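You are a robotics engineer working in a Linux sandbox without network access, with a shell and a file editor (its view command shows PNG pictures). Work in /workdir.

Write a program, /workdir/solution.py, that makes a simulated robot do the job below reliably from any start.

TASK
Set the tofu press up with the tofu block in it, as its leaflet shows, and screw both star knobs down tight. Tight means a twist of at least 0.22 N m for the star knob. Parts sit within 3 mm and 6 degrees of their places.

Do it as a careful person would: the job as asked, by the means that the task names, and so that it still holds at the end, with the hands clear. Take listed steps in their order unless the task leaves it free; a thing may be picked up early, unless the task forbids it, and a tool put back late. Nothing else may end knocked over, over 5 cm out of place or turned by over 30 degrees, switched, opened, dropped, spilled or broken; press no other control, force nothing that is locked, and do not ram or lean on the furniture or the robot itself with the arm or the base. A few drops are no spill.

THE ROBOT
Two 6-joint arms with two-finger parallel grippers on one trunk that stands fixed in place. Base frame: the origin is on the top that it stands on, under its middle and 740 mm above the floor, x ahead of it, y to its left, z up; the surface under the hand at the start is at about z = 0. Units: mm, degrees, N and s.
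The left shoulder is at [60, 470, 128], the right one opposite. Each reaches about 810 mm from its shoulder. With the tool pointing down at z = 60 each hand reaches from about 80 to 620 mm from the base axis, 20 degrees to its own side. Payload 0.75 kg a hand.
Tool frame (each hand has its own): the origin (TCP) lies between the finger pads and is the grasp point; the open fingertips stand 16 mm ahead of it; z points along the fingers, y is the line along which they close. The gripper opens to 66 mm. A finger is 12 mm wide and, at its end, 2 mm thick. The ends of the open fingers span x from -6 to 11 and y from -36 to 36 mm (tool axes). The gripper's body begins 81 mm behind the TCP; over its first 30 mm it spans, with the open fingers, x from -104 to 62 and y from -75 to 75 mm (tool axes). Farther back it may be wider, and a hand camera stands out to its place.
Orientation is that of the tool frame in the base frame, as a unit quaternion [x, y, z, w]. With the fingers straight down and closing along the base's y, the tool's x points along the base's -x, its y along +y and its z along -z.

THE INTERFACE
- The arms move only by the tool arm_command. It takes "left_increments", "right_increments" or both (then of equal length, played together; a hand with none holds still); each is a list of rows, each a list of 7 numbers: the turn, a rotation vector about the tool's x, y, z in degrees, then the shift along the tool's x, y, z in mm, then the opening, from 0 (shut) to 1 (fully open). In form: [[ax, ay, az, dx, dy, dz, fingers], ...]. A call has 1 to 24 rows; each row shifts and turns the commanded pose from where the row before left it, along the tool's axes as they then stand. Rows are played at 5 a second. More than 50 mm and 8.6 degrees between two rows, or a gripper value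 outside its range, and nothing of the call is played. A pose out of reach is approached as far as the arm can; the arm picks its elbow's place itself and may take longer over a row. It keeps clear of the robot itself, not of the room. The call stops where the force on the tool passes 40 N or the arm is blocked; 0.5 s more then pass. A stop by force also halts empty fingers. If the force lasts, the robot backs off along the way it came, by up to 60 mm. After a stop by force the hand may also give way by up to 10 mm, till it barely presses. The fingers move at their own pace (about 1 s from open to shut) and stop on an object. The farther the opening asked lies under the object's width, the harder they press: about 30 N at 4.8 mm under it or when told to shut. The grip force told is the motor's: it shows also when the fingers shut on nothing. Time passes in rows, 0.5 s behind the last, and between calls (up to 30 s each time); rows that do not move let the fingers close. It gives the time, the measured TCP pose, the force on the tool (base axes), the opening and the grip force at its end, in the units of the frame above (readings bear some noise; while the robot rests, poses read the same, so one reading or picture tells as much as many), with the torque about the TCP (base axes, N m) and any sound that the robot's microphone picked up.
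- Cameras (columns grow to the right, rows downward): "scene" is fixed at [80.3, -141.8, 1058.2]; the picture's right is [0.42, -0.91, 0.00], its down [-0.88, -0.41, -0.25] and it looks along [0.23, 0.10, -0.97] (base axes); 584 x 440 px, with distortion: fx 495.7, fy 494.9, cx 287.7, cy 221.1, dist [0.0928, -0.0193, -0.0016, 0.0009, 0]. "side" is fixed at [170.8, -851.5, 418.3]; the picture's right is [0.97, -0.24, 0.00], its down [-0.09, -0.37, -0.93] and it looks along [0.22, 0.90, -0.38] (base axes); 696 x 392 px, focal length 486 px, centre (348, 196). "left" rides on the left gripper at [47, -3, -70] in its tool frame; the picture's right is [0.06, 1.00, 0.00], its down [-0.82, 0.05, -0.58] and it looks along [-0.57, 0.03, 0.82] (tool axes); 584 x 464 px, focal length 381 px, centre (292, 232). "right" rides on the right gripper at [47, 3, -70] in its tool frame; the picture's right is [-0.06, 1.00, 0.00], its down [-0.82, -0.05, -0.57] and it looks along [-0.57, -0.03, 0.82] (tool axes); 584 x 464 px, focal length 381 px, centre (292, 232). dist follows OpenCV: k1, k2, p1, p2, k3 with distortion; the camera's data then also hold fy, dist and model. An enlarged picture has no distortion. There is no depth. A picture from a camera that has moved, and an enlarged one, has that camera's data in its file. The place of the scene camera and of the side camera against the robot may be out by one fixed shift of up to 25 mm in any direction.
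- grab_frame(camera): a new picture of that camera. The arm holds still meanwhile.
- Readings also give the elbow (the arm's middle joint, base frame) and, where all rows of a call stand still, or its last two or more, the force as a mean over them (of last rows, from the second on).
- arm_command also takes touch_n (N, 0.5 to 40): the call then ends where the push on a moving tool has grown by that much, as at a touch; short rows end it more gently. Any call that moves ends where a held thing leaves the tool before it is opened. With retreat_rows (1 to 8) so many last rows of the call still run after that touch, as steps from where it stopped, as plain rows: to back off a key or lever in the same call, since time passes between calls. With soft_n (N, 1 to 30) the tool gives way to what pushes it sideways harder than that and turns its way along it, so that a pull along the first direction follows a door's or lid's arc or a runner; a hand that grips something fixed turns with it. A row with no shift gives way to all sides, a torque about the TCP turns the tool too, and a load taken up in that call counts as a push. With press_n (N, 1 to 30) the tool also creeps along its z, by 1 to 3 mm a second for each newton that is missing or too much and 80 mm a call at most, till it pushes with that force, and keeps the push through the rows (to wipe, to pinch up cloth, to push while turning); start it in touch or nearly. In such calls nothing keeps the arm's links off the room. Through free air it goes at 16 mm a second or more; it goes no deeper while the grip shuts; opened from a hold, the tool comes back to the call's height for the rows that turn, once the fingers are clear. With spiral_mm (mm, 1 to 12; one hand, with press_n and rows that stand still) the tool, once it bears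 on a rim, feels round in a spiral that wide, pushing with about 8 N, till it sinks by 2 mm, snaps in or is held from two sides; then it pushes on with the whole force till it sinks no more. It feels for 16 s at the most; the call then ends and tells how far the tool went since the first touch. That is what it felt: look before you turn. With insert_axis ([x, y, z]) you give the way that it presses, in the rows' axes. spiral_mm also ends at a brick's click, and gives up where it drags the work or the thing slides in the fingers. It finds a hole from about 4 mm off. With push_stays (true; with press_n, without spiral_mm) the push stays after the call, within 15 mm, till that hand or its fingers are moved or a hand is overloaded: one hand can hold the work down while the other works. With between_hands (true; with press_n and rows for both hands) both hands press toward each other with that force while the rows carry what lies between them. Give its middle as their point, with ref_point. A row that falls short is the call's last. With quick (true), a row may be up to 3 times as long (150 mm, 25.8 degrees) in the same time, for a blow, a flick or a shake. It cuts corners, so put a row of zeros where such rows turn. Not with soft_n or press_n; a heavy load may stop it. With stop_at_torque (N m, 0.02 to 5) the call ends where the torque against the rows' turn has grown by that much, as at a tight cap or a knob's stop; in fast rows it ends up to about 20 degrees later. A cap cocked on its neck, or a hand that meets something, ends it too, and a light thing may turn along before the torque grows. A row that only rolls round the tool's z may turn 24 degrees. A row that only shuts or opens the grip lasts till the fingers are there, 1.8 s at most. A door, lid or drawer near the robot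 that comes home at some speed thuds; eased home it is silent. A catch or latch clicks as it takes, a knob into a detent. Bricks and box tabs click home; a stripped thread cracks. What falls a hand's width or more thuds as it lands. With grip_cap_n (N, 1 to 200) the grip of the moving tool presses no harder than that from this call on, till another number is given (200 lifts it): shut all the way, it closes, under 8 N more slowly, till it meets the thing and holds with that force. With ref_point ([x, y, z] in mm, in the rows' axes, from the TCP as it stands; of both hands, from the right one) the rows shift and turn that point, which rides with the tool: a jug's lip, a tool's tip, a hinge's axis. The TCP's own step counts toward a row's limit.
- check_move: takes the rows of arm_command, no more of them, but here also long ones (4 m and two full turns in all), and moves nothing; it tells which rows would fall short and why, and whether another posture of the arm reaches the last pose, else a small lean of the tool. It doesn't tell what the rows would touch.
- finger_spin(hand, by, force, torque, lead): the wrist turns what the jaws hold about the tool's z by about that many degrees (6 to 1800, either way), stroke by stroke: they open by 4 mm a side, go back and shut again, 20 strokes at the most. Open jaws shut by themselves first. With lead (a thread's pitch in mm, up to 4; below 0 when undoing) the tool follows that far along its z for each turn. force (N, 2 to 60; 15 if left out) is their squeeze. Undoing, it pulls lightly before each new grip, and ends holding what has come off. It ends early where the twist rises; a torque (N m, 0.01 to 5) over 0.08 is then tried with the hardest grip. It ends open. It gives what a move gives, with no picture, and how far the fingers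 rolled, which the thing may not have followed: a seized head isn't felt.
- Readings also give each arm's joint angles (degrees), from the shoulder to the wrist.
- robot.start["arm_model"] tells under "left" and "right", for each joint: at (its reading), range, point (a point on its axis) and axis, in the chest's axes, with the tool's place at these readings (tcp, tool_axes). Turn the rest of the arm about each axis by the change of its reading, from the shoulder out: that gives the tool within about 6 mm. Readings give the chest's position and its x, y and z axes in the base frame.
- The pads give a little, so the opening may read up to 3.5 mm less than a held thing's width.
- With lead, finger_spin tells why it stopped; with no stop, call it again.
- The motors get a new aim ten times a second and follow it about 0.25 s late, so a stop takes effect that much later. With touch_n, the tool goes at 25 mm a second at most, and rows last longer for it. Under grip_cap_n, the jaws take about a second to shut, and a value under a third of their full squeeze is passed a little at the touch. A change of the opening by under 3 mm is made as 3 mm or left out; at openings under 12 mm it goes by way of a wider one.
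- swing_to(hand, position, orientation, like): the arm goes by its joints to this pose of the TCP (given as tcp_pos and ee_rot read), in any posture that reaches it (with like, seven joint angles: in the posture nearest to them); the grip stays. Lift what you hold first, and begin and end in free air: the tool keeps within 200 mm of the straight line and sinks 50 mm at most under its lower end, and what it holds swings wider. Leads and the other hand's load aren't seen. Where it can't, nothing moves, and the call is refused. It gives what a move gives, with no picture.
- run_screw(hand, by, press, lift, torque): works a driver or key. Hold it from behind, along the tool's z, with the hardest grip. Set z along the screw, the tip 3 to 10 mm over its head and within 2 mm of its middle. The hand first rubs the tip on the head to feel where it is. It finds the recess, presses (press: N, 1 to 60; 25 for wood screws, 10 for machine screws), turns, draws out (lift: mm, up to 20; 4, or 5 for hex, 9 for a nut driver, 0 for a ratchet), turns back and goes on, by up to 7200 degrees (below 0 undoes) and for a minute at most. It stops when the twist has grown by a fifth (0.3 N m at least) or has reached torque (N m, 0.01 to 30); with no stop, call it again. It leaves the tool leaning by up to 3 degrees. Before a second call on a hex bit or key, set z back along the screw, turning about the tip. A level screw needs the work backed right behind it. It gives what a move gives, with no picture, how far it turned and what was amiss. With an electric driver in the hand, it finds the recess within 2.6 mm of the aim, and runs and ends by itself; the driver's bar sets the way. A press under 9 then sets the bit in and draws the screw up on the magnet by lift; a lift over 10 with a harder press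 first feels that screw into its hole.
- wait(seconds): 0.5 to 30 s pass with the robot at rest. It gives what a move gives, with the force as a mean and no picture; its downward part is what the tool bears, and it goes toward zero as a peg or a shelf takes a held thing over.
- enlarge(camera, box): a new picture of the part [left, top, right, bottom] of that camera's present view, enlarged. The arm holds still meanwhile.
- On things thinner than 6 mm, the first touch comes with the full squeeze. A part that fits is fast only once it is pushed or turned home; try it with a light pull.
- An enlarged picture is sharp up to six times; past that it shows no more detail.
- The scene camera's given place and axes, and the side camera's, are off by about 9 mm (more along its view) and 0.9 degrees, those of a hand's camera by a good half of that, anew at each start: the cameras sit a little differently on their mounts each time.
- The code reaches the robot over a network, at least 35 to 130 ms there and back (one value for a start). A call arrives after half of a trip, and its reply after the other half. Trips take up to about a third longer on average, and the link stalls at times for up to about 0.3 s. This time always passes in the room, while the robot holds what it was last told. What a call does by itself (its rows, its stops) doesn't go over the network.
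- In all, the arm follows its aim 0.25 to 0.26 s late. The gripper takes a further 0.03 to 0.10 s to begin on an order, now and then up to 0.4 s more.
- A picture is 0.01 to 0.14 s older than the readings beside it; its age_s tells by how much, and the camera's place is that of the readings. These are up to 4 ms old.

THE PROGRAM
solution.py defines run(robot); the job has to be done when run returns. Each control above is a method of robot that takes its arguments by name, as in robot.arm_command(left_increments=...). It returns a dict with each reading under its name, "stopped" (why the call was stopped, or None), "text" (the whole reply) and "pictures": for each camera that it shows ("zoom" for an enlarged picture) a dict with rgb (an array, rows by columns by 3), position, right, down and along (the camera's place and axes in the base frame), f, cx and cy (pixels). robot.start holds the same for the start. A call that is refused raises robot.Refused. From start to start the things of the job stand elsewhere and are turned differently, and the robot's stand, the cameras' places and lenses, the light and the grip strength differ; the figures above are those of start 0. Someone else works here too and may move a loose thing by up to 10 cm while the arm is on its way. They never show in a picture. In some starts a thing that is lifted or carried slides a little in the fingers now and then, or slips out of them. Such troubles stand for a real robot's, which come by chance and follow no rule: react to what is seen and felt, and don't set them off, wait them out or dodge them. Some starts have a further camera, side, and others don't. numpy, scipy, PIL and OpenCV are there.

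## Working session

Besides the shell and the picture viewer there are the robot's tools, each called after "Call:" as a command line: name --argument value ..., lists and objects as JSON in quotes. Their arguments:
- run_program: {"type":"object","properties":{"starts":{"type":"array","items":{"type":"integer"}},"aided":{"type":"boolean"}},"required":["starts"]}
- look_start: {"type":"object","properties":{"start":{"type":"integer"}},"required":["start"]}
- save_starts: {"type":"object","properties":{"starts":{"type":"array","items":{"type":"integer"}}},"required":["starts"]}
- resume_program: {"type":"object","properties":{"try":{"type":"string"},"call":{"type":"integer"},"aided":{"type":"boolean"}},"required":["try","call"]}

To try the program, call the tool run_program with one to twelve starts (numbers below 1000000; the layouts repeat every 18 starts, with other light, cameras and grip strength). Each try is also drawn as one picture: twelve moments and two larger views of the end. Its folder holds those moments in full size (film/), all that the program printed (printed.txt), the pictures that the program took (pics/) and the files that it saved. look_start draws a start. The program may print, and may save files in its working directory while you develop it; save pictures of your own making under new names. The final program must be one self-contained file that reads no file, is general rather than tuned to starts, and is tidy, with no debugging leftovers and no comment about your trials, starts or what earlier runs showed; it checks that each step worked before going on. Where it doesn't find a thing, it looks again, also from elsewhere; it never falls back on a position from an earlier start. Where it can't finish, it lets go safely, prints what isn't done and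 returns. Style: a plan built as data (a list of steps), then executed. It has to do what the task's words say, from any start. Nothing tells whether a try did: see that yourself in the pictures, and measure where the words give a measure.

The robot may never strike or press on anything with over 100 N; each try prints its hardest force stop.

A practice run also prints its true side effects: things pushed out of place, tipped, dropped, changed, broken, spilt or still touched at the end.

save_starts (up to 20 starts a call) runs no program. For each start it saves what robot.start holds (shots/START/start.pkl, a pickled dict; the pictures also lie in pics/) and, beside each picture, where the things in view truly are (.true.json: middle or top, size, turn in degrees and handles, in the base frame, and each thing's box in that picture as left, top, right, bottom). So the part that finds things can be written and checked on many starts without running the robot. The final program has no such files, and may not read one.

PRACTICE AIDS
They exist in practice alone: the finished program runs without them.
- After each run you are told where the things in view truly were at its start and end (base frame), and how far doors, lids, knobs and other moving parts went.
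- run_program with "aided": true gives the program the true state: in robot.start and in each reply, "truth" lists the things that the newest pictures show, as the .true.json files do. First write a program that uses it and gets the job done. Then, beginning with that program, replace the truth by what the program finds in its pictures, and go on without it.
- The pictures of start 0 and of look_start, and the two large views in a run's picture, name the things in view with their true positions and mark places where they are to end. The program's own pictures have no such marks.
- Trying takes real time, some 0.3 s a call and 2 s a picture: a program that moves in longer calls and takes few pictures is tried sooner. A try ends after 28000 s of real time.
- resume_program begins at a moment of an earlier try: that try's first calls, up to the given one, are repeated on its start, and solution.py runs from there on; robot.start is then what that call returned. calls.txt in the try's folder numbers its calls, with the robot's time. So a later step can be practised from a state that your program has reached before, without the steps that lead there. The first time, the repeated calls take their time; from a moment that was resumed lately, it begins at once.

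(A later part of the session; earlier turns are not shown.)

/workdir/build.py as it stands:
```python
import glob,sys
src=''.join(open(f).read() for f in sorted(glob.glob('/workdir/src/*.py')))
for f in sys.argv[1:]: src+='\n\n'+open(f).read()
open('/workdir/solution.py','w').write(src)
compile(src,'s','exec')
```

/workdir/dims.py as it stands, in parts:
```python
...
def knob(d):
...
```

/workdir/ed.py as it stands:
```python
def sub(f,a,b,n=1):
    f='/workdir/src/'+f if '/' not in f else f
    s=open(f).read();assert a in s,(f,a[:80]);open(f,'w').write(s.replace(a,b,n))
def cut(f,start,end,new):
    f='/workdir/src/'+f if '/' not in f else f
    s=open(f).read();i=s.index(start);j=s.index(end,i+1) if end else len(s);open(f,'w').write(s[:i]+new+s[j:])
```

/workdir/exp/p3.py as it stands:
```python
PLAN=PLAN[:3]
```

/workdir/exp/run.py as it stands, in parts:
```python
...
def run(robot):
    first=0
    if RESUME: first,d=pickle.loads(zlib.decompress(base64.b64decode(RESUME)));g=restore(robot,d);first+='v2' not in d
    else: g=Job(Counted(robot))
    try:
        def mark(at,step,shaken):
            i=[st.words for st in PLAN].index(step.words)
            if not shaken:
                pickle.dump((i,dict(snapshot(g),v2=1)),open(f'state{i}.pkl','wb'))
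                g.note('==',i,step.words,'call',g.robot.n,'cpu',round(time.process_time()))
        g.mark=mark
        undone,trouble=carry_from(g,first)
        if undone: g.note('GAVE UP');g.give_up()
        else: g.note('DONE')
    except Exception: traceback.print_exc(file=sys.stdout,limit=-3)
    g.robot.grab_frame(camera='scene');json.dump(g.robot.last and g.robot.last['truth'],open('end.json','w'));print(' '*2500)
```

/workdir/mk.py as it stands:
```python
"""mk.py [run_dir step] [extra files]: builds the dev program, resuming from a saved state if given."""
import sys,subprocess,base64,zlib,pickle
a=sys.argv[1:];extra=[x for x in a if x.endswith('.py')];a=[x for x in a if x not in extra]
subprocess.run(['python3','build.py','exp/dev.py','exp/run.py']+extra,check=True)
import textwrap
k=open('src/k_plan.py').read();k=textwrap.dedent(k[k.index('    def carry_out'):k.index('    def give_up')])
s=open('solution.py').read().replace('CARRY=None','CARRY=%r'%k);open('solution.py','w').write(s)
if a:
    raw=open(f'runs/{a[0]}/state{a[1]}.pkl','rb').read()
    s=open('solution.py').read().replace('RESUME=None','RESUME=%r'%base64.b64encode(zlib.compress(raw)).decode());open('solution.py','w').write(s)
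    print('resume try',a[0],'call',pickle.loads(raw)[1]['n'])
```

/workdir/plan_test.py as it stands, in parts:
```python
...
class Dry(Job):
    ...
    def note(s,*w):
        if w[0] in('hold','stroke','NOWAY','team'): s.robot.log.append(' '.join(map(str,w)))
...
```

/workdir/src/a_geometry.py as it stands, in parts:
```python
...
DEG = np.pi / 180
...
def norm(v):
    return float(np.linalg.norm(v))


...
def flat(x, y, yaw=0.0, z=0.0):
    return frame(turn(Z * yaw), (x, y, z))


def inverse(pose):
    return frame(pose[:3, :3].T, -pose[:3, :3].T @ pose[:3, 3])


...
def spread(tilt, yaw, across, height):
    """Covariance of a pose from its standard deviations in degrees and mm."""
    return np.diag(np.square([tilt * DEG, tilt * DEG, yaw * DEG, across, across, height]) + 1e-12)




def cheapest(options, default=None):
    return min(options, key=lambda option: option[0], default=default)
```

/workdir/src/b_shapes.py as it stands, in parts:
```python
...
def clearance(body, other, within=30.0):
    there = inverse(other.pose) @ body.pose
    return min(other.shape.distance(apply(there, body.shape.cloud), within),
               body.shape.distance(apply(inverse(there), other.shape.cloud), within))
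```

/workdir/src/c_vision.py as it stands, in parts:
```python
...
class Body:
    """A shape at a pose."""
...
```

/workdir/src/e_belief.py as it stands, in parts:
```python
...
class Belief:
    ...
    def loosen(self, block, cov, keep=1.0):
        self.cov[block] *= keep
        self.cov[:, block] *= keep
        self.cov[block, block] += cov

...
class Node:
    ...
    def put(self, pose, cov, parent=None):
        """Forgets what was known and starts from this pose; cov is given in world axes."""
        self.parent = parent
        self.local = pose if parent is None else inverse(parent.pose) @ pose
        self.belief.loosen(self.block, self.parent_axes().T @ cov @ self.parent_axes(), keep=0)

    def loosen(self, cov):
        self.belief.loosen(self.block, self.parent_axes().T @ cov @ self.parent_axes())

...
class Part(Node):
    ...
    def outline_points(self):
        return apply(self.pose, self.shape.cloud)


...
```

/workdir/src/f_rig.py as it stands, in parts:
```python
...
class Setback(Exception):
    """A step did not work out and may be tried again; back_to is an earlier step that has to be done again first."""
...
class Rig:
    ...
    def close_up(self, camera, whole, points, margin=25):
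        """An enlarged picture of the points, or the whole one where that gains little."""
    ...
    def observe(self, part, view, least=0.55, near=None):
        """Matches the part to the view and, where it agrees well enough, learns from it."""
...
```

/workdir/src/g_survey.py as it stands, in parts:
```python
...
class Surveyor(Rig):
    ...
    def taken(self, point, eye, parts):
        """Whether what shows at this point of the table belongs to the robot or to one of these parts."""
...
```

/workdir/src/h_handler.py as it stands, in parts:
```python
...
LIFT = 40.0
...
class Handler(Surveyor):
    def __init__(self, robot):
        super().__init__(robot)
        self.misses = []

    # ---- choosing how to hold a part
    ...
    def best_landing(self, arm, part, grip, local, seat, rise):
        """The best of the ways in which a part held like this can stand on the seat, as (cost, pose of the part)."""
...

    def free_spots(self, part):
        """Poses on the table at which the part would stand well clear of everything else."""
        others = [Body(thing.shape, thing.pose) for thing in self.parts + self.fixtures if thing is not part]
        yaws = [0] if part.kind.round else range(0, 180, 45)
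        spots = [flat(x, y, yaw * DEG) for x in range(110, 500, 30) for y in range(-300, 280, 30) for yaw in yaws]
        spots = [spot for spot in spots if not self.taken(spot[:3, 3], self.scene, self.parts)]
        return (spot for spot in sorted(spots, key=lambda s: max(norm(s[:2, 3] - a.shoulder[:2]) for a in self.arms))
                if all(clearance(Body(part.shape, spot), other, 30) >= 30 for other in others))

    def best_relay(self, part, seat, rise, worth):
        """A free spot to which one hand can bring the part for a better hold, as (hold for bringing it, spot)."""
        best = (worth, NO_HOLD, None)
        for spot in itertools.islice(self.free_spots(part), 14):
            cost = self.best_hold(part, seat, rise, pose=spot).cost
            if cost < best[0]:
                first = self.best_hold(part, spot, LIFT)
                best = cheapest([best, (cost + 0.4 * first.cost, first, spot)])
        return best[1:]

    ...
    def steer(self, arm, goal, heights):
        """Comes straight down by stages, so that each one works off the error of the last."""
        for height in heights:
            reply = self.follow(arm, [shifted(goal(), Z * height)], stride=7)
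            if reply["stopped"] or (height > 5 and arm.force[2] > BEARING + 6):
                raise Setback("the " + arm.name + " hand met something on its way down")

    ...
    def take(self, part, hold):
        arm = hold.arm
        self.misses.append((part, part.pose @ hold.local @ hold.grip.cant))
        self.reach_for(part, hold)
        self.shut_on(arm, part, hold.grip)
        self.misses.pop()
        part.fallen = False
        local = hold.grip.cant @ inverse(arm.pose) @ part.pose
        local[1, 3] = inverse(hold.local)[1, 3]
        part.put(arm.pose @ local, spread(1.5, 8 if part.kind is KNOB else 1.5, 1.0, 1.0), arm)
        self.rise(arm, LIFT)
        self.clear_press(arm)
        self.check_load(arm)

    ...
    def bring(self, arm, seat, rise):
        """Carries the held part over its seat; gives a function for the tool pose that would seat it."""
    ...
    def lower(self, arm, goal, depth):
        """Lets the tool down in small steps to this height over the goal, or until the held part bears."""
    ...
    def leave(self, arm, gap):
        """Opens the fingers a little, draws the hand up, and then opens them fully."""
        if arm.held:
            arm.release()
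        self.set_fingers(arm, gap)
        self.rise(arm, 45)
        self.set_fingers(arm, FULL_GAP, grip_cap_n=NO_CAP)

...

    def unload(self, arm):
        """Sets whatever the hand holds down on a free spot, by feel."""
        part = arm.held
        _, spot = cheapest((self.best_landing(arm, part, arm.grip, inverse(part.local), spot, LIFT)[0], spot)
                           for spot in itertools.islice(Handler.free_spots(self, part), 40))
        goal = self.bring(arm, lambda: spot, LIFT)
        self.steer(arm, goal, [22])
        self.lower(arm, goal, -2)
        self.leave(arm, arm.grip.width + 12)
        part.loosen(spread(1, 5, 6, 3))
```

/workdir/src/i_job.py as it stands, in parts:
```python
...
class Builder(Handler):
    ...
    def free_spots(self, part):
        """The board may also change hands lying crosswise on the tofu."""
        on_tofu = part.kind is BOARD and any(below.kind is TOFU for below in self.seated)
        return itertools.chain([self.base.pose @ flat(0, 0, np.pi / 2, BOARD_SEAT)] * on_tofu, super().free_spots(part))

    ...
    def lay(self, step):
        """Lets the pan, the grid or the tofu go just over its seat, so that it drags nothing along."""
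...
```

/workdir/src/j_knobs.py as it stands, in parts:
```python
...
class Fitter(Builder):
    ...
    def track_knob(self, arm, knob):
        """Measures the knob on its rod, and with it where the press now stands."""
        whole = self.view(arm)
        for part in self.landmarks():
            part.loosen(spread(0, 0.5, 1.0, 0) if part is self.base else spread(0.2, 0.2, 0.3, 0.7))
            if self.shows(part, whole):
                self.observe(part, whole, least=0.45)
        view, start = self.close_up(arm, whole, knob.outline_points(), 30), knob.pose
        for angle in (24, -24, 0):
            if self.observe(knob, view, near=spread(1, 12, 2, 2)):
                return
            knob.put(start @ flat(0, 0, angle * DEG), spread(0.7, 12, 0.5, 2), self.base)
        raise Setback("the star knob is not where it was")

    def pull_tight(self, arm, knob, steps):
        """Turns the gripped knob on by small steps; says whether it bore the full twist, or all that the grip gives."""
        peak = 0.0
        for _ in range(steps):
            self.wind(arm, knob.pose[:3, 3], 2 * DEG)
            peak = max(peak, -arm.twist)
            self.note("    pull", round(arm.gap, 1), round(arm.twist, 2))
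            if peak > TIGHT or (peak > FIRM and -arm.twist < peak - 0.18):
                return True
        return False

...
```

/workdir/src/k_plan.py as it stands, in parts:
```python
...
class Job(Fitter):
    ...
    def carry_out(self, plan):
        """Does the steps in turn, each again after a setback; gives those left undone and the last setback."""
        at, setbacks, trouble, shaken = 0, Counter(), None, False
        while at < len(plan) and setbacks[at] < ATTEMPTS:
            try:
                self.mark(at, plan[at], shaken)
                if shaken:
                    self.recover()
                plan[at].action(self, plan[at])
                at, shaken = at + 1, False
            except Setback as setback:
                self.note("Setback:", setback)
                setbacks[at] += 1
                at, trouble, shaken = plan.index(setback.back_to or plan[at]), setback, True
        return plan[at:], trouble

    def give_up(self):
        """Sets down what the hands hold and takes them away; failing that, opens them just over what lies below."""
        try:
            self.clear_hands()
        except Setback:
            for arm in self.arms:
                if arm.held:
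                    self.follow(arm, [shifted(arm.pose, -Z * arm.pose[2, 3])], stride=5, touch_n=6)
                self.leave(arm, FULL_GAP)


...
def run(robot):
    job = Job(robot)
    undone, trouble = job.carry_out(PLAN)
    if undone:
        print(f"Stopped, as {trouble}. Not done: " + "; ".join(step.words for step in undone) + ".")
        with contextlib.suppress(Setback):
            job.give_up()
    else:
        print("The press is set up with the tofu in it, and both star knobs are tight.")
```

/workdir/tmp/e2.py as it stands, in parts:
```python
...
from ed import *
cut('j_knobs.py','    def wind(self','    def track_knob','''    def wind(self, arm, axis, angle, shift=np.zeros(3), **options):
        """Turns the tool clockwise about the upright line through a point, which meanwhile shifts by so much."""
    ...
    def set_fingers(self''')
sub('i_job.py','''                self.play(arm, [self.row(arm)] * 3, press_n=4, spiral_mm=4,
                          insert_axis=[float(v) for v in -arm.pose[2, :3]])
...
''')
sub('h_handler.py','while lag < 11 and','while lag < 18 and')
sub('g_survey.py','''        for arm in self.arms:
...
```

View /workdir/tmp/m.png

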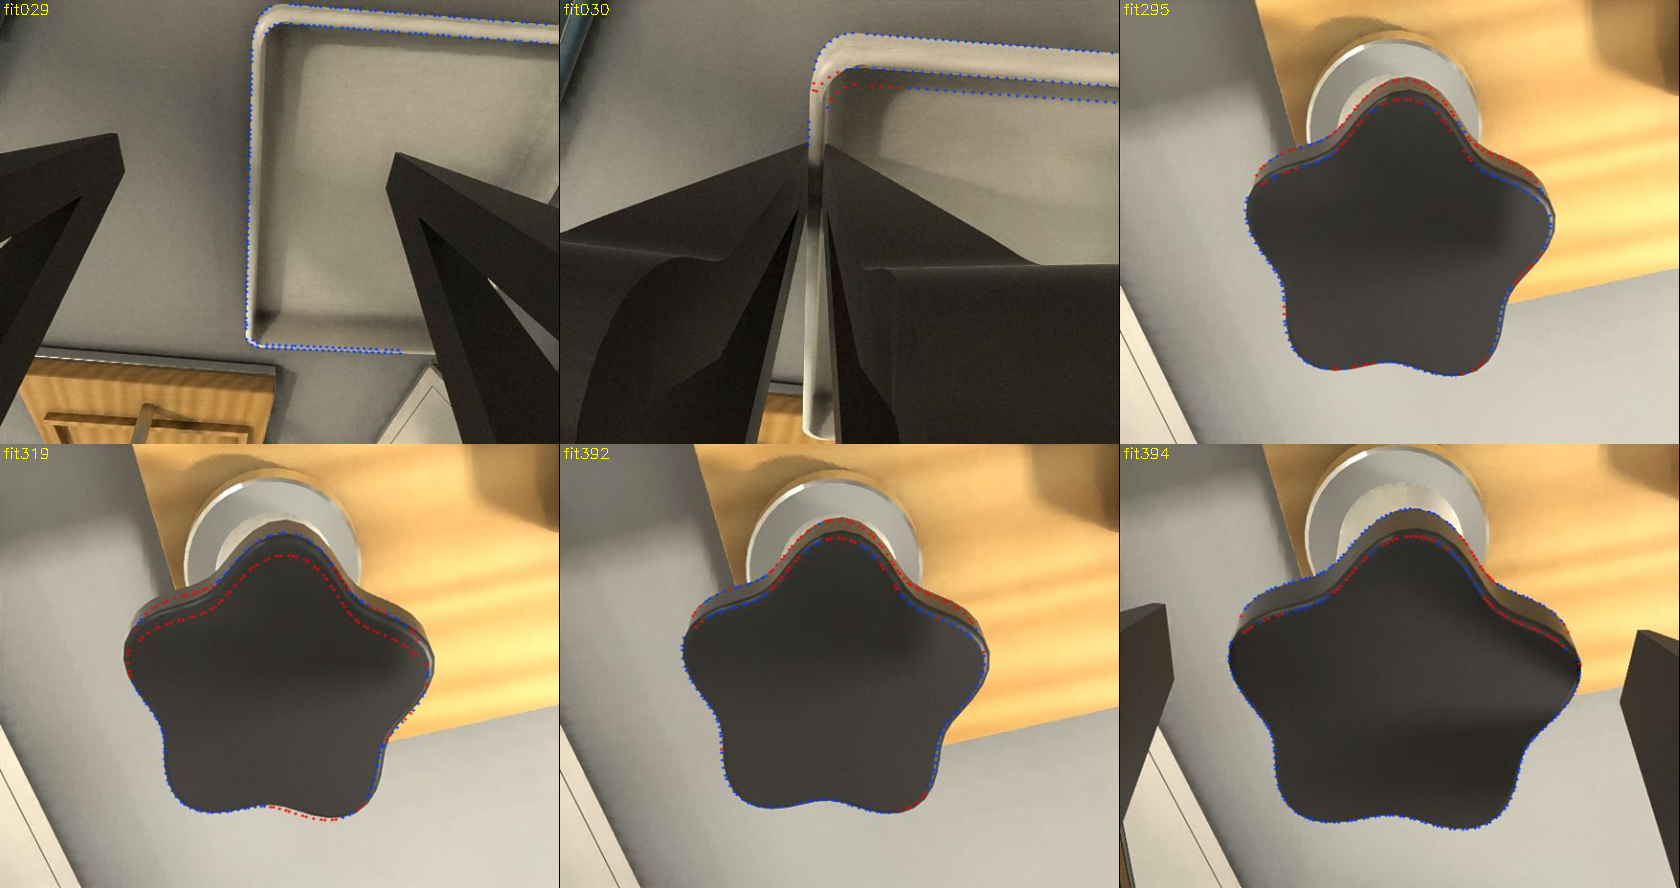

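```bash
cd /workdir && cat > tmp/e.py <<'EOF'
import sys; sys.path.insert(0,'/workdir')
from ed import *
cut('j_knobs.py','''        view, start = self.close_up(arm, whole, knob.outline_points(), 30), knob.pose''','''    def pull_tight''','''        view, start, near = self.close_up(arm, whole, knob.outline_points(), 30), knob.pose, spread(1, 12, 2, 2)
        if self.observe(knob, view, near=near):
            return
        for (least, play), angle in itertools.product(((0.55, 2), (0.4, 0.3)), (24, -24, 0)):
            knob.put(start @ flat(0, 0, angle * DEG), spread(0.7, 12, 0.5, play), self.base)
            if self.observe(knob, view, least, near):
                return
        raise Setback("the star knob is not where it was")

''')
cut('h_handler.py','''    def free_spots(self, part):''','''    def best_relay''','''    def free_spots(self, part, arms):
        """Poses on the table at which the part would stand well clear of all else, the handiest for these arms first."""
        others = [Body(thing.shape, thing.pose) for thing in self.parts + self.fixtures if thing is not part]
        yaws = [0] if part.kind.round else range(0, 180, 45)
        spots = [flat(x, y, yaw * DEG) for x in range(110, 500, 30) for y in range(-300, 280, 30) for yaw in yaws]
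        spots.sort(key=lambda spot: max(abs(norm(spot[:2, 3] - arm.shoulder[:2]) - 370) for arm in arms))
        return (spot for spot in spots if not self.taken(spot[:3, 3], self.scene, self.parts)
                and all(clearance(Body(part.shape, spot), other, 30) >= 30 for other in others))

    def relay_spots(self, part):
        return self.free_spots(part, self.arms)

''')
sub('h_handler.py','itertools.islice(self.free_spots(part), 14)','itertools.islice(self.relay_spots(part), 14)')
sub('i_job.py','def free_spots(self, part):','def relay_spots(self, part):')
sub('i_job.py','super().free_spots(part)','super().relay_spots(part)')
cut('h_handler.py','''    def unload(self, arm):''',None,'''    def unload(self, arm):
        """Sets whatever the hand holds down by feel, on a free spot or where it first lay."""
        part = arm.held
        spots = [*itertools.islice(self.free_spots(part, [arm]), 40), self.origins[part]]
        _, spot = cheapest(((self.best_landing(arm, part, arm.grip, inverse(part.local), spot, LIFT)[0], spot) for spot in spots),
                           (np.inf, spots[-1]))
        goal = self.bring(arm, lambda: spot, LIFT)
        self.steer(arm, goal, [22])
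        self.lower(arm, goal, -2)
        self.leave(arm, arm.grip.width + 12)
        part.loosen(spread(1, 5, 6, 3))
        part.fallen = True
''')
sub('h_handler.py','''        self.misses = []
''','''        self.misses = []  # tool poses in which the fingers have failed to take a part
        self.origins = {}  # where each part was first taken from
''')
sub('h_handler.py','''        part.fallen = False
''','''        self.origins.setdefault(part, part.pose)
        part.fallen = False
''')
EOF
python3 tmp/e.py; grep -n "def cheapest" -A5 src/a_geometry.py; sed -n 1,25p src/a_geometry.py; python3 mk.py 073_start105 1 exp/p3.py
```

```text
112:def cheapest(options, default=None):
113-    return min(options, key=lambda option: option[0], default=default)
import contextlib
import functools
import itertools
from collections import Counter, namedtuple

import cv2
import numpy as np
from scipy.spatial import ConvexHull
from scipy.spatial.transform import Rotation

X, Y, Z = np.eye(3)
DEG = np.pi / 180


# ---------------------------------------------------------------- geometry

def unit(v):
    v = np.asarray(v, float)
    return v / np.maximum(np.linalg.norm(v, axis=-1, keepdims=True), 1e-9)


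def norm(v):
    return float(np.linalg.norm(v))


resume try 073_start105 call 61
```

```bash
cd /workdir && cat > tmp/e.py <<'EOF'
import sys; sys.path.insert(0,'/workdir')
from ed import *
cut('h_handler.py','''        spots = [*itertools.islice(self.free_spots(part, [arm]), 40), self.origins[part]]''','''        goal = self.bring(arm, lambda: spot, LIFT)
        self.steer(arm, goal, [22])''','''        _, spot = cheapest((self.best_landing(arm, part, arm.grip, inverse(part.local), spot, LIFT)[0], spot)
                           for spot in [self.origins[part], *itertools.islice(self.free_spots(part, [arm]), 40)])
''')
sub('h_handler.py','on a free spot or where it first lay','where it first lay or on a free spot')
sub('k_plan.py','''            except Setback as setback:
                self.note("Setback:", setback)
                setbacks[at] += 1
                at, trouble, shaken = plan.index(setback.back_to or plan[at]), setback, True
''','''            except Exception as error:
                self.note("Setback:", error if isinstance(error, Setback) else traceback.format_exc(-3))
                setbacks[at] += 1
                trouble = error if isinstance(error, Setback) else Setback(f"of an error: {error!r}")
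                at, shaken = plan.index(trouble.back_to or plan[at]), True
''')
sub('k_plan.py','''print(f"Stopped, as {trouble}. Not done: "''','''print(f"Stopped: {trouble}. Not done: "''')
sub('k_plan.py','''Setback(f"of an error: {error!r}")''','''Setback(repr(error))''')
sub('k_plan.py','with contextlib.suppress(Setback):\n            job.give_up()','with contextlib.suppress(Exception):\n            job.give_up()')
sub('k_plan.py','''        except Setback:
            for arm in self.arms:
                if arm.held:''','''        except Exception:
            for arm in self.arms:
                if arm.held:''')
EOF
python3 tmp/e.py; python3 mk.py 073_start105 1 exp/p3.py
```

```text
resume try 073_start105 call 61
```

Call:
resume_program --try "073_start105" --call 61 --aided true

```text
start 105: the program ran to its end; ended at 232 s after 163 calls; force stops 0; side effects: none; picture: runs/074_start105/film.png
truly, at the start (base frame, mm): press base middle [319.0, 90.0, 66.0], turned -89.0 degrees; drip pan middle [414.0, 319.0, 11.0], turned -85.0 degrees; draining grid middle [121.0, 135.0, 19.0], turned 8.0 degrees; tofu block middle [217.0, 375.0, 25.0], turned -122.0 degrees; pressing board middle [388.0, -184.0, 17.0], turned -75.0 degrees; steel collar middle [246.0, -88.0, 4.0], turned -36.0 degrees; spacer sleeve middle [430.0, 93.0, 12.0], turned -82.0 degrees; steel collar middle [121.0, -182.0, 4.0], turned 171.0 degrees; spacer sleeve middle [166.0, 22.0, 12.0], turned -71.0 degrees; star knob middle [198.0, -206.0, 11.0], turned -5.0 degrees; star knob middle [295.0, -342.0, 11.0], turned 140.0 degrees; tofu press leaflet middle [569.0, 10.0, 133.0], turned -90.0 degrees; tofu dish middle [217.0, 375.0, 5.0], turned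 -122.0 degrees
truly, at the end (base frame, mm): press base middle [319.0, 90.0, 66.0], turned -89.0 degrees; drip pan middle [320.0, 91.0, 31.0], turned -89.0 degrees; draining grid middle [320.0, 91.0, 43.0], turned -89.0 degrees; tofu block middle [217.0, 375.0, 25.0], turned -122.0 degrees; pressing board middle [388.0, -184.0, 17.0], turned -75.0 degrees; steel collar middle [246.0, -88.0, 4.0], turned -36.0 degrees; spacer sleeve middle [430.0, 93.0, 12.0], turned -82.0 degrees; steel collar middle [121.0, -182.0, 4.0], turned 171.0 degrees; spacer sleeve middle [166.0, 22.0, 12.0], turned -71.0 degrees; star knob middle [198.0, -206.0, 11.0], turned -5.0 degrees; star knob middle [295.0, -342.0, 11.0], turned 140.0 degrees; tofu dish middle [217.0, 375.0, 5.0], turned -122.0 degrees; salt pot middle [257.0, -740.0, 21.0], turned -90.0 degrees; juice glass middle [347.0, -740.0, 43.0], turned -90.0 degrees; tofu press leaflet middle [569.0, 10.0, 133.0], turned -90.0 degrees; oil cruet middle [367.0, -840.0, 46.0], turned -90.0 degrees
truly, parts that move: light switch rocker turns from -7 (shut) to 7 (open) degrees: 7 at the start, 7 to 7 on the way, 7 at the end
```

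```bash
cd /workdir && grep -v "  down\|vantage" runs/074_start105/printed.txt | cut -c1-150 | head -50
```

```text
== 1 put the drip pan into the frame call 62 cpu 1
hold drip pan left 2.14 [38.  50.5  8.5] 180.0 lean 0  
  grip drip pan 2.1 200 [-38.25  51.41  23.74] [ 0.7 -0.1  4.5]
  load [-36.77  50.51  24.33] 7.5 2.1
Setback: the drip pan sits awkwardly in the fingers
hold drip pan left 2.16 [38.  50.5  8.5] 180.0 lean 0  
  grip drip pan 2.1 200 [-37.32  50.2   25.58] [ 1.5 -0.1  5. ]
  load [-37.25  50.58  25.27] 2.1 2.1
  load [-37.49  50.21  26.72] 0.5 2.1
  load [-37.18  50.74  25.69] 0.1 2.1
  load [-37.26  50.67  25.8 ] 0.1 2.1
  NOTE hover 16 [-0.08  0.19 -0.13 -0.4  -0.59 -2.45] [ 0.9 -3.4 -1. ]
  load [-37.12  50.83  25.25] 0.3 2.1
  NOTE seen [-0.12  0.34 -0.16 -0.61 -0.45 -3.11]
CONFIRM drip pan 3 [ 1.6  -0.56  0.15  0.27] [ 0.98 -0.58]
== 2 put the draining grid into the pan call 173 cpu 12
hold draining grid left 3.05 [-56.6   0.   19. ] 0.0 lean -12  
  grip draining grid 31.1 200 [-59.76   0.06  22.78] [-0.4 -0.8  4.9]
  load [-59.76   0.31  22.38] 1.4 31.1
  load [-61.21   0.49  22.91] 0.6 31.1
  load [-60.87   0.34  22.28] 0.1 31.1
  load [-60.75   0.21  22.1 ] 0.3 31.1
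  NOTE hover 3 [ 0.16 -0.06 -0.16  0.06  0.08 -3.6 ] [-0.4  0.5  0.5]
  load [-60.56   0.25  21.61] 0.1 31.1
  NOTE seen [ 0.17 -0.01 -0.18 -0.03 -0.15 -4.05]
CONFIRM draining grid 2 [1.21 0.21 0.39 0.27] [ 0.66 -1.03]
DONE
                                                                                                                                                      
```

```bash
cd /workdir && python3 mk.py
```

```text
(no output)
```

Call:
run_program --starts '[107,108,109,110,111,112,113,114,115,116,117,120]' --aided true

```text
start 107: the program ran to its end; ended at 1295 s after 1019 calls; force stops 0; side effects: none; picture: runs/075_start107/film.png
truly, at the start (base frame, mm): press base middle [259.0, 63.0, 66.0], turned -102.0 degrees; drip pan middle [378.0, 320.0, 11.0], turned -83.0 degrees; draining grid middle [136.0, 286.0, 19.0], turned 105.0 degrees; tofu block middle [269.0, 482.0, 25.0], turned -93.0 degrees; pressing board middle [414.0, -257.0, 17.0], turned 20.0 degrees; steel collar middle [391.0, 194.0, 4.0], turned 145.0 degrees; spacer sleeve middle [325.0, -426.0, 12.0], turned -127.0 degrees; steel collar middle [70.0, -253.0, 4.0], turned -120.0 degrees; spacer sleeve middle [419.0, 82.0, 12.0], turned -175.0 degrees; star knob middle [311.0, -120.0, 11.0], turned -144.0 degrees; star knob middle [239.0, -215.0, 11.0], turned 53.0 degrees; tofu press leaflet middle [576.0, 65.0, 133.0], turned -90.0 degrees
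truly, at the end (base frame, mm): press base middle [258.0, 63.0, 66.0], turned -102.0 degrees; drip pan middle [258.0, 64.0, 31.0], turned -102.0 degrees; draining grid middle [259.0, 64.0, 43.0], turned 78.0 degrees; tofu block middle [258.0, 63.0, 53.0], turned 78.0 degrees; pressing board middle [258.0, 63.0, 91.0], turned 78.0 degrees; steel collar middle [277.0, 152.0, 92.0], turned 101.0 degrees; spacer sleeve middle [240.0, -24.0, 108.0], turned -93.0 degrees; steel collar middle [240.0, -24.0, 92.0], turned -148.0 degrees; spacer sleeve middle [276.0, 151.0, 108.0], turned -176.0 degrees; star knob middle [276.0, 152.0, 130.0], turned -96.0 degrees; star knob middle [239.0, -25.0, 130.0], turned 60.0 degrees; tofu dish middle [269.0, 482.0, 5.0], turned -93.0 degrees; salt pot middle [257.0, -740.0, 21.0], turned -90.0 degrees; juice glass middle [347.0, -740.0, 43.0], turned -90.0 degrees; pepper shaker middle [187.0, -840.0, 31.0], turned -90.0 degrees; oil cruet middle [367.0, -840.0, 46.0], turned -90.0 degrees

start 108: the program ran to its end; ended at 1567 s after 1207 calls; force stops 0; side effects: none; picture: runs/075_start108/film.png
truly, at the start (base frame, mm): press base middle [406.0, 10.0, 66.0], turned -83.0 degrees; drip pan middle [366.0, 241.0, 11.0], turned -105.0 degrees; draining grid middle [153.0, 69.0, 19.0], turned -53.0 degrees; tofu block middle [410.0, 428.0, 25.0], turned -78.0 degrees; pressing board middle [441.0, -236.0, 17.0], turned -85.0 degrees; steel collar middle [252.0, -123.0, 4.0], turned 68.0 degrees; spacer sleeve middle [647.0, -235.0, 12.0], turned -126.0 degrees; steel collar middle [180.0, -301.0, 4.0], turned -48.0 degrees; spacer sleeve middle [275.0, -51.0, 12.0], turned -139.0 degrees; star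 knob middle [323.0, -210.0, 11.0], turned -86.0 degrees; star knob middle [381.0, -415.0, 11.0], turned -90.0 degrees; tofu press leaflet middle [613.0, 43.0, 133.0], turned -90.0 degrees; tofu dish middle [410.0, 428.0, 5.0], turned -78.0 degrees
truly, at the end (base frame, mm): press base middle [403.0, 8.0, 66.0], turned -83.0 degrees; drip pan middle [403.0, 9.0, 31.0], turned -83.0 degrees; draining grid middle [405.0, 9.0, 43.0], turned -83.0 degrees; tofu block middle [403.0, 8.0, 53.0], turned -83.0 degrees; pressing board middle [404.0, 9.0, 91.0], turned 97.0 degrees; steel collar middle [414.0, -81.0, 92.0], turned 57.0 degrees; spacer sleeve middle [394.0, 97.0, 108.0], turned -25.0 degrees; steel collar middle [393.0, 97.0, 92.0], turned -15.0 degrees; spacer sleeve middle [414.0, -81.0, 108.0], turned -146.0 degrees; star knob middle [414.0, -81.0, 130.0], turned -95.0 degrees; star knob middle [393.0, 97.0, 130.0], turned -6.0 degrees; tofu dish middle [410.0, 428.0, 5.0], turned -78.0 degrees; juice glass middle [397.0, -790.0, 43.0], turned -90.0 degrees

start 109: the program ran to its end; ended at 1378 s after 1069 calls; force stops 0; side effects: none; picture: runs/075_start109/film.png
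truly, at the start (base frame, mm): press base middle [393.0, -30.0, 66.0], turned 100.0 degrees; drip pan middle [151.0, 35.0, 11.0], turned -79.0 degrees; draining grid middle [286.0, 256.0, 19.0], turned -64.0 degrees; tofu block middle [447.0, 409.0, 25.0], turned -65.0 degrees; pressing board middle [454.0, -301.0, 17.0], turned 92.0 degrees; steel collar middle [267.0, -81.0, 4.0], turned -26.0 degrees; spacer sleeve middle [247.0, 53.0, 12.0], turned 87.0 degrees; steel collar middle [372.0, -348.0, 4.0], turned 158.0 degrees; spacer sleeve middle [96.0, -200.0, 12.0], turned -141.0 degrees; star knob middle [189.0, -349.0, 11.0], turned -107.0 degrees; star knob middle [348.0, -231.0, 11.0], turned -116.0 degrees; tofu press leaflet middle [609.0, 53.0, 133.0], turned -92.0 degrees
truly, at the end (base frame, mm): press base middle [393.0, -30.0, 66.0], turned 100.0 degrees; drip pan middle [392.0, -30.0, 31.0], turned -80.0 degrees; draining grid middle [393.0, -29.0, 43.0], turned -79.0 degrees; tofu block middle [393.0, -29.0, 53.0], turned -80.0 degrees; pressing board middle [393.0, -30.0, 91.0], turned 100.0 degrees; steel collar middle [377.0, 60.0, 92.0], turned -35.0 degrees; spacer sleeve middle [377.0, 58.0, 108.0], turned 96.0 degrees; steel collar middle [409.0, -117.0, 92.0], turned 172.0 degrees; spacer sleeve middle [410.0, -118.0, 108.0], turned 166.0 degrees; star knob middle [377.0, 59.0, 130.0], turned -107.0 degrees; star knob middle [409.0, -118.0, 130.0], turned -103.0 degrees; tofu dish middle [447.0, 409.0, 5.0], turned -65.0 degrees; salt pot middle [307.0, -790.0, 21.0], turned -90.0 degrees; juice glass middle [397.0, -790.0, 43.0], turned -90.0 degrees

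start 110: the program ran to its end; ended at 1431 s after 1206 calls; force stops 0; side effects: none; picture: runs/075_start110/film.png
truly, at the start (base frame, mm): press base middle [406.0, -10.0, 66.0], turned -70.0 degrees; drip pan middle [427.0, 209.0, 11.0], turned 16.0 degrees; draining grid middle [210.0, 263.0, 19.0], turned -44.0 degrees; tofu block middle [341.0, 453.0, 25.0], turned -67.0 degrees; pressing board middle [421.0, -331.0, 17.0], turned -7.0 degrees; steel collar middle [178.0, 84.0, 4.0], turned 143.0 degrees; spacer sleeve middle [222.0, -177.0, 12.0], turned -22.0 degrees; steel collar middle [246.0, -29.0, 4.0], turned 5.0 degrees; spacer sleeve middle [287.0, -180.0, 12.0], turned 23.0 degrees; star knob middle [53.0, -219.0, 11.0], turned -8.0 degrees; star knob middle [117.0, -95.0, 11.0], turned 94.0 degrees; tofu press leaflet middle [626.0, 15.0, 133.0], turned -90.0 degrees
truly, at the end (base frame, mm): press base middle [405.0, -7.0, 66.0], turned -70.0 degrees; drip pan middle [405.0, -7.0, 31.0], turned -71.0 degrees; draining grid middle [405.0, -8.0, 43.0], turned 111.0 degrees; tofu block middle [405.0, -7.0, 53.0], turned -69.0 degrees; pressing board middle [405.0, -7.0, 91.0], turned 110.0 degrees; steel collar middle [374.0, 77.0, 92.0], turned 168.0 degrees; spacer sleeve middle [374.0, 77.0, 108.0], turned -16.0 degrees; steel collar middle [436.0, -91.0, 92.0], turned -9.0 degrees; spacer sleeve middle [436.0, -91.0, 108.0], turned 27.0 degrees; star knob middle [374.0, 77.0, 130.0], turned -40.0 degrees; star knob middle [436.0, -92.0, 130.0], turned 48.0 degrees; tofu dish middle [340.0, 453.0, 5.0], turned -67.0 degrees; salt pot middle [307.0, -790.0, 21.0], turned -90.0 degrees

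start 111: the program ran to its end; ended at 1356 s after 1079 calls; force stops 0; side effects: none; picture: runs/075_start111/film.png
truly, at the start (base frame, mm): press base middle [314.0, 2.0, 66.0], turned 84.0 degrees; drip pan middle [442.0, 417.0, 11.0], turned -71.0 degrees; draining grid middle [190.0, 292.0, 19.0], turned 24.0 degrees; tofu block middle [255.0, 448.0, 25.0], turned -83.0 degrees; pressing board middle [485.0, -304.0, 17.0], turned 69.0 degrees; steel collar middle [132.0, -119.0, 4.0], turned 142.0 degrees; spacer sleeve middle [314.0, -337.0, 12.0], turned -124.0 degrees; steel collar middle [79.0, 24.0, 4.0], turned -110.0 degrees; spacer sleeve middle [445.0, -64.0, 12.0], turned -142.0 degrees; star knob middle [147.0, -212.0, 11.0], turned -5.0 degrees; star knob middle [79.0, -261.0, 11.0], turned 135.0 degrees; tofu press leaflet middle [577.0, 61.0, 133.0], turned -89.0 degrees
truly, at the end (base frame, mm): press base middle [314.0, 2.0, 66.0], turned 85.0 degrees; drip pan middle [314.0, 2.0, 31.0], turned -95.0 degrees; draining grid middle [314.0, 3.0, 43.0], turned -95.0 degrees; tofu block middle [315.0, 1.0, 53.0], turned -95.0 degrees; pressing board middle [314.0, 3.0, 91.0], turned 85.0 degrees; steel collar middle [323.0, 92.0, 92.0], turned 163.0 degrees; spacer sleeve middle [306.0, -87.0, 108.0], turned -99.0 degrees; steel collar middle [306.0, -87.0, 92.0], turned -77.0 degrees; spacer sleeve middle [323.0, 92.0, 108.0], turned -98.0 degrees; star knob middle [322.0, 91.0, 130.0], turned 1.0 degrees; star knob middle [305.0, -88.0, 130.0], turned 94.0 degrees; tofu dish middle [255.0, 448.0, 5.0], turned -83.0 degrees; salt pot middle [257.0, -740.0, 21.0], turned -90.0 degrees; juice glass middle [347.0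, -740.0, 43.0], turned -90.0 degrees; pepper shaker middle [187.0, -840.0, 31.0], turned -90.0 degrees; oil cruet middle [367.0, -840.0, 46.0], turned -90.0 degrees
truly, parts that move: light switch rocker turns from -7 (shut) to 7 (open) degrees: 7 at the start, 7 to 7 on the way, 7 at the end

start 112: the program ran to its end; ended at 1539 s after 1235 calls; force stops 0; side effects: none; picture: runs/075_start112/film.png
truly, at the start (base frame, mm): press base middle [397.0, -1.0, 66.0], turned 113.0 degrees; drip pan middle [337.0, 217.0, 11.0], turned -7.0 degrees; draining grid middle [153.0, 90.0, 19.0], turned -102.0 degrees; tofu block middle [267.0, 377.0, 25.0], turned -75.0 degrees; pressing board middle [451.0, -273.0, 17.0], turned -87.0 degrees; steel collar middle [300.0, -221.0, 4.0], turned -68.0 degrees; spacer sleeve middle [183.0, -407.0, 12.0], turned 8.0 degrees; steel collar middle [179.0, -39.0, 4.0], turned -53.0 degrees; spacer sleeve middle [156.0, -310.0, 12.0], turned -88.0 degrees; star knob middle [104.0, -117.0, 11.0], turned -85.0 degrees; star knob middle [351.0, -343.0, 11.0], turned 102.0 degrees; tofu press leaflet middle [627.0, -7.0, 133.0], turned -92.0 degrees; tofu dish middle [267.0, 377.0, 5.0], turned -75.0 degrees
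truly, at the end (base frame, mm): press base middle [397.0, -2.0, 66.0], turned 113.0 degrees; drip pan middle [397.0, 0.0, 31.0], turned -67.0 degrees; draining grid middle [396.0, 0.0, 43.0], turned -67.0 degrees; tofu block middle [395.0, 0.0, 53.0], turned -67.0 degrees; pressing board middle [397.0, -1.0, 91.0], turned -67.0 degrees; steel collar middle [432.0, -84.0, 92.0], turned -55.0 degrees; spacer sleeve middle [362.0, 81.0, 108.0], turned 48.0 degrees; steel collar middle [362.0, 81.0, 92.0], turned -16.0 degrees; spacer sleeve middle [433.0, -84.0, 108.0], turned -112.0 degrees; star knob middle [361.0, 81.0, 130.0], turned -64.0 degrees; star knob middle [432.0, -84.0, 130.0], turned 110.0 degrees; tofu dish middle [267.0, 377.0, 5.0], turned -75.0 degrees; salt pot middle [307.0, -790.0, 21.0], turned -90.0 degrees; juice glass middle [397.0, -790.0, 43.0], turned -90.0 degrees

start 113: the program ran to its end; ended at 1428 s after 1054 calls; force stops 0; side effects: none; picture: runs/075_start113/film.png
truly, at the start (base frame, mm): press base middle [404.0, -25.0, 66.0], turned 110.0 degrees; drip pan middle [390.0, 219.0, 11.0], turned -56.0 degrees; draining grid middle [152.0, 69.0, 19.0], turned 53.0 degrees; tofu block middle [251.0, 395.0, 25.0], turned -92.0 degrees; pressing board middle [544.0, -301.0, 17.0], turned -168.0 degrees; steel collar middle [282.0, -213.0, 4.0], turned -35.0 degrees; spacer sleeve middle [232.0, -147.0, 12.0], turned -4.0 degrees; steel collar middle [231.0, -61.0, 4.0], turned -114.0 degrees; spacer sleeve middle [393.0, -386.0, 12.0], turned 155.0 degrees; star knob middle [288.0, -326.0, 11.0], turned 100.0 degrees; star knob middle [363.0, -254.0, 11.0], turned -127.0 degrees; tofu press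 leaflet middle [626.0, 15.0, 133.0], turned -90.0 degrees; tofu dish middle [251.0, 395.0, 5.0], turned -92.0 degrees
truly, at the end (base frame, mm): press base middle [403.0, -25.0, 66.0], turned 110.0 degrees; drip pan middle [403.0, -24.0, 31.0], turned -70.0 degrees; draining grid middle [403.0, -26.0, 43.0], turned 110.0 degrees; tofu block middle [403.0, -25.0, 53.0], turned -70.0 degrees; pressing board middle [403.0, -24.0, 91.0], turned -70.0 degrees; steel collar middle [373.0, 60.0, 92.0], turned 1.0 degrees; spacer sleeve middle [434.0, -109.0, 108.0], turned -31.0 degrees; steel collar middle [433.0, -109.0, 92.0], turned -165.0 degrees; spacer sleeve middle [373.0, 60.0, 108.0], turned -143.0 degrees; star knob middle [372.0, 59.0, 130.0], turned 167.0 degrees; star knob middle [434.0, -110.0, 130.0], turned -154.0 degrees; tofu dish middle [251.0, 395.0, 5.0], turned -92.0 degrees; salt pot middle [307.0, -790.0, 21.0], turned -90.0 degrees; juice glass middle [397.0, -790.0, 43.0], turned -90.0 degrees

start 114: the program ran to its end; ended at 1271 s after 1084 calls; force stops 0; side effects: none; picture: runs/075_start114/film.png
truly, at the start (base frame, mm): press base middle [297.0, -48.0, 66.0], turned -13.0 degrees; drip pan middle [397.0, 185.0, 11.0], turned -176.0 degrees; draining grid middle [200.0, 155.0, 19.0], turned -39.0 degrees; tofu block middle [339.0, 407.0, 25.0], turned -79.0 degrees; pressing board middle [427.0, -333.0, 17.0], turned -74.0 degrees; steel collar middle [531.0, -331.0, 4.0], turned -117.0 degrees; spacer sleeve middle [380.0, -168.0, 12.0], turned 85.0 degrees; steel collar middle [129.0, -114.0, 4.0], turned 4.0 degrees; spacer sleeve middle [188.0, -187.0, 12.0], turned -56.0 degrees; star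 knob middle [280.0, -272.0, 11.0], turned -69.0 degrees; star knob middle [217.0, -401.0, 11.0], turned -49.0 degrees; tofu dish middle [339.0, 407.0, 5.0], turned -79.0 degrees
truly, at the end (base frame, mm): press base middle [297.0, -49.0, 66.0], turned -13.0 degrees; drip pan middle [297.0, -49.0, 31.0], turned 168.0 degrees; draining grid middle [296.0, -48.0, 43.0], turned -12.0 degrees; tofu block middle [297.0, -49.0, 53.0], turned -12.0 degrees; pressing board middle [298.0, -49.0, 91.0], turned 168.0 degrees; steel collar middle [384.0, -69.0, 92.0], turned -111.0 degrees; spacer sleeve middle [384.0, -68.0, 108.0], turned 79.0 degrees; steel collar middle [209.0, -29.0, 92.0], turned -26.0 degrees; spacer sleeve middle [209.0, -30.0, 108.0], turned -35.0 degrees; star knob middle [384.0, -68.0, 130.0], turned -82.0 degrees; star knob middle [209.0, -29.0, 130.0], turned 5.0 degrees; tofu dish middle [339.0, 407.0, 5.0], turned -79.0 degrees; salt pot middle [307.0, -840.0, 21.0], turned -90.0 degrees; juice glass middle [397.0, -840.0, 43.0], turned -90.0 degrees

start 115: the program ran to its end; ended at 1299 s after 1050 calls; force stops 0; side effects: none; picture: runs/075_start115/film.png
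truly, at the start (base frame, mm): press base middle [174.0, 41.0, 66.0], turned -94.0 degrees; drip pan middle [273.0, 316.0, 11.0], turned -89.0 degrees; draining grid middle [39.0, 274.0, 19.0], turned -88.0 degrees; tofu block middle [296.0, 503.0, 25.0], turned -100.0 degrees; pressing board middle [321.0, -140.0, 17.0], turned -91.0 degrees; steel collar middle [196.0, -221.0, 4.0], turned -57.0 degrees; spacer sleeve middle [301.0, -321.0, 12.0], turned 109.0 degrees; steel collar middle [61.0, -90.0, 4.0], turned 163.0 degrees; spacer sleeve middle [291.0, 143.0, 12.0], turned 121.0 degrees; star knob middle [201.0, -405.0, 11.0], turned -18.0 degrees; star knob middle [421.0, -249.0, 11.0], turned -74.0 degrees; tofu press leaflet middle [527.0, 63.0, 133.0], turned -91.0 degrees
truly, at the end (base frame, mm): press base middle [174.0, 40.0, 66.0], turned -94.0 degrees; drip pan middle [174.0, 41.0, 31.0], turned -94.0 degrees; draining grid middle [173.0, 41.0, 43.0], turned -94.0 degrees; tofu block middle [174.0, 41.0, 53.0], turned 85.0 degrees; pressing board middle [173.0, 41.0, 91.0], turned -94.0 degrees; steel collar middle [167.0, -49.0, 92.0], turned -50.0 degrees; spacer sleeve middle [167.0, -49.0, 108.0], turned 156.0 degrees; steel collar middle [180.0, 129.0, 92.0], turned 112.0 degrees; spacer sleeve middle [180.0, 129.0, 108.0], turned 87.0 degrees; star knob middle [167.0, -50.0, 130.0], turned -4.0 degrees; star knob middle [181.0, 130.0, 130.0], turned -61.0 degrees; tofu dish middle [296.0, 503.0, 5.0], turned -100.0 degrees; juice glass middle [297.0, -740.0, 43.0], turned -90.0 degrees; salt pot middle [207.0, -740.0, 21.0], turned -90.0 degrees; oil cruet middle [317.0, -840.0, 46.0], turned -90.0 degrees

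start 116: the program ran to its end; ended at 1273 s after 1015 calls; force stops 0; side effects: none; picture: runs/075_start116/film.png
truly, at the start (base frame, mm): press base middle [335.0, 62.0, 66.0], turned -86.0 degrees; drip pan middle [376.0, 301.0, 11.0], turned -54.0 degrees; draining grid middle [154.0, 258.0, 19.0], turned -3.0 degrees; tofu block middle [392.0, 486.0, 25.0], turned -91.0 degrees; pressing board middle [508.0, -257.0, 17.0], turned 179.0 degrees; steel collar middle [205.0, 135.0, 4.0], turned 21.0 degrees; spacer sleeve middle [276.0, -262.0, 12.0], turned -111.0 degrees; steel collar middle [185.0, 67.0, 4.0], turned 135.0 degrees; spacer sleeve middle [301.0, -164.0, 12.0], turned 85.0 degrees; star knob middle [182.0, -150.0, 11.0], turned -116.0 degrees; star knob middle [361.0, -134.0, 11.0], turned 137.0 degrees; tofu press leaflet middle [621.0, 33.0, 133.0], turned -87.0 degrees
truly, at the end (base frame, mm): press base middle [334.0, 62.0, 66.0], turned -86.0 degrees; drip pan middle [335.0, 62.0, 31.0], turned -86.0 degrees; draining grid middle [334.0, 62.0, 43.0], turned -86.0 degrees; tofu block middle [334.0, 62.0, 53.0], turned 93.0 degrees; pressing board middle [334.0, 61.0, 91.0], turned -86.0 degrees; steel collar middle [329.0, 151.0, 92.0], turned 23.0 degrees; spacer sleeve middle [329.0, 151.0, 108.0], turned -55.0 degrees; steel collar middle [341.0, -28.0, 92.0], turned 116.0 degrees; spacer sleeve middle [341.0, -28.0, 108.0], turned 109.0 degrees; star knob middle [329.0, 152.0, 130.0], turned -81.0 degrees; star knob middle [340.0, -28.0, 130.0], turned 101.0 degrees; tofu dish middle [392.0, 486.0, 5.0], turned -91.0 degrees; salt pot middle [307.0, -740.0, 21.0], turned -90.0 degrees; juice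 glass middle [397.0, -740.0, 43.0], turned -90.0 degrees; oil cruet middle [417.0, -840.0, 46.0], turned -90.0 degrees
truly, parts that move: light switch rocker turns from -7 (shut) to 7 (open) degrees: 7 at the start, 7 to 7 on the way, 7 at the end

start 117: the program ran to its end; ended at 1479 s after 1113 calls; force stops 0; side effects: none; picture: runs/075_start117/film.png
truly, at the start (base frame, mm): press base middle [333.0, 94.0, 66.0], turned 93.0 degrees; drip pan middle [342.0, 300.0, 11.0], turned -90.0 degrees; draining grid middle [116.0, 195.0, 19.0], turned 64.0 degrees; tofu block middle [273.0, 468.0, 25.0], turned -97.0 degrees; pressing board middle [360.0, -215.0, 17.0], turned -96.0 degrees; steel collar middle [14.0, -196.0, 4.0], turned 104.0 degrees; spacer sleeve middle [239.0, -118.0, 12.0], turned 136.0 degrees; steel collar middle [209.0, -61.0, 4.0], turned 87.0 degrees; spacer sleeve middle [127.0, 80.0, 12.0], turned -124.0 degrees; star knob middle [264.0, -401.0, 11.0], turned -154.0 degrees; star knob middle [223.0, -285.0, 11.0], turned 42.0 degrees; tofu press leaflet middle [533.0, 49.0, 133.0], turned -90.0 degrees; tofu dish middle [273.0, 468.0, 5.0], turned -97.0 degrees
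truly, at the end (base frame, mm): press base middle [332.0, 94.0, 66.0], turned 93.0 degrees; drip pan middle [331.0, 93.0, 31.0], turned -88.0 degrees; draining grid middle [332.0, 93.0, 43.0], turned 93.0 degrees; tofu block middle [331.0, 92.0, 53.0], turned 93.0 degrees; pressing board middle [331.0, 93.0, 91.0], turned -88.0 degrees; steel collar middle [327.0, 183.0, 92.0], turned 103.0 degrees; spacer sleeve middle [328.0, 183.0, 108.0], turned -158.0 degrees; steel collar middle [336.0, 3.0, 92.0], turned 87.0 degrees; spacer sleeve middle [336.0, 3.0, 108.0], turned -141.0 degrees; star knob middle [336.0, 4.0, 130.0], turned -127.0 degrees; star knob middle [328.0, 183.0, 130.0], turned 104.0 degrees; tofu dish middle [273.0, 468.0, 5.0], turned -97.0 degrees; juice glass middle [297.0, -740.0, 43.0], turned -90.0 degrees; salt pot middle [207.0, -740.0, 21.0], turned -90.0 degrees; oil cruet middle [317.0, -840.0, 46.0], turned -90.0 degrees

start 120: the program ran to its end; ended at 1438 s after 1214 calls; force stops 0; side effects: none; picture: runs/075_start120/film.png
truly, at the start (base frame, mm): press base middle [373.0, -27.0, 66.0], turned 179.0 degrees; drip pan middle [408.0, 230.0, 11.0], turned -15.0 degrees; draining grid middle [163.0, 209.0, 19.0], turned -108.0 degrees; tofu block middle [248.0, 422.0, 25.0], turned -90.0 degrees; pressing board middle [258.0, -328.0, 17.0], turned 55.0 degrees; steel collar middle [423.0, -317.0, 4.0], turned 90.0 degrees; spacer sleeve middle [180.0, 64.0, 12.0], turned 35.0 degrees; steel collar middle [430.0, -173.0, 4.0], turned 19.0 degrees; spacer sleeve middle [230.0, -3.0, 12.0], turned -105.0 degrees; star knob middle [164.0, -16.0, 11.0], turned 110.0 degrees; star knob middle [214.0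, -110.0, 11.0], turned -126.0 degrees; tofu press leaflet middle [622.0, 105.0, 133.0], turned -87.0 degrees; tofu dish middle [248.0, 422.0, 5.0], turned -90.0 degrees
truly, at the end (base frame, mm): press base middle [375.0, -32.0, 66.0], turned 176.0 degrees; drip pan middle [375.0, -32.0, 31.0], turned -4.0 degrees; draining grid middle [375.0, -33.0, 43.0], turned 176.0 degrees; tofu block middle [375.0, -34.0, 53.0], turned 176.0 degrees; pressing board middle [376.0, -32.0, 91.0], turned -4.0 degrees; steel collar middle [285.0, -26.0, 92.0], turned 128.0 degrees; spacer sleeve middle [465.0, -39.0, 108.0], turned 31.0 degrees; steel collar middle [465.0, -39.0, 92.0], turned -17.0 degrees; spacer sleeve middle [286.0, -26.0, 108.0], turned 175.0 degrees; star knob middle [465.0, -39.0, 130.0], turned 80.0 degrees; star knob middle [285.0, -26.0, 130.0], turned -104.0 degrees; tofu dish middle [248.0, 422.0, 5.0], turned -90.0 degrees; salt pot middle [307.0, -790.0, 21.0], turned -90.0 degrees; juice glass middle [397.0, -790.0, 43.0], turned -90.0 degrees
```

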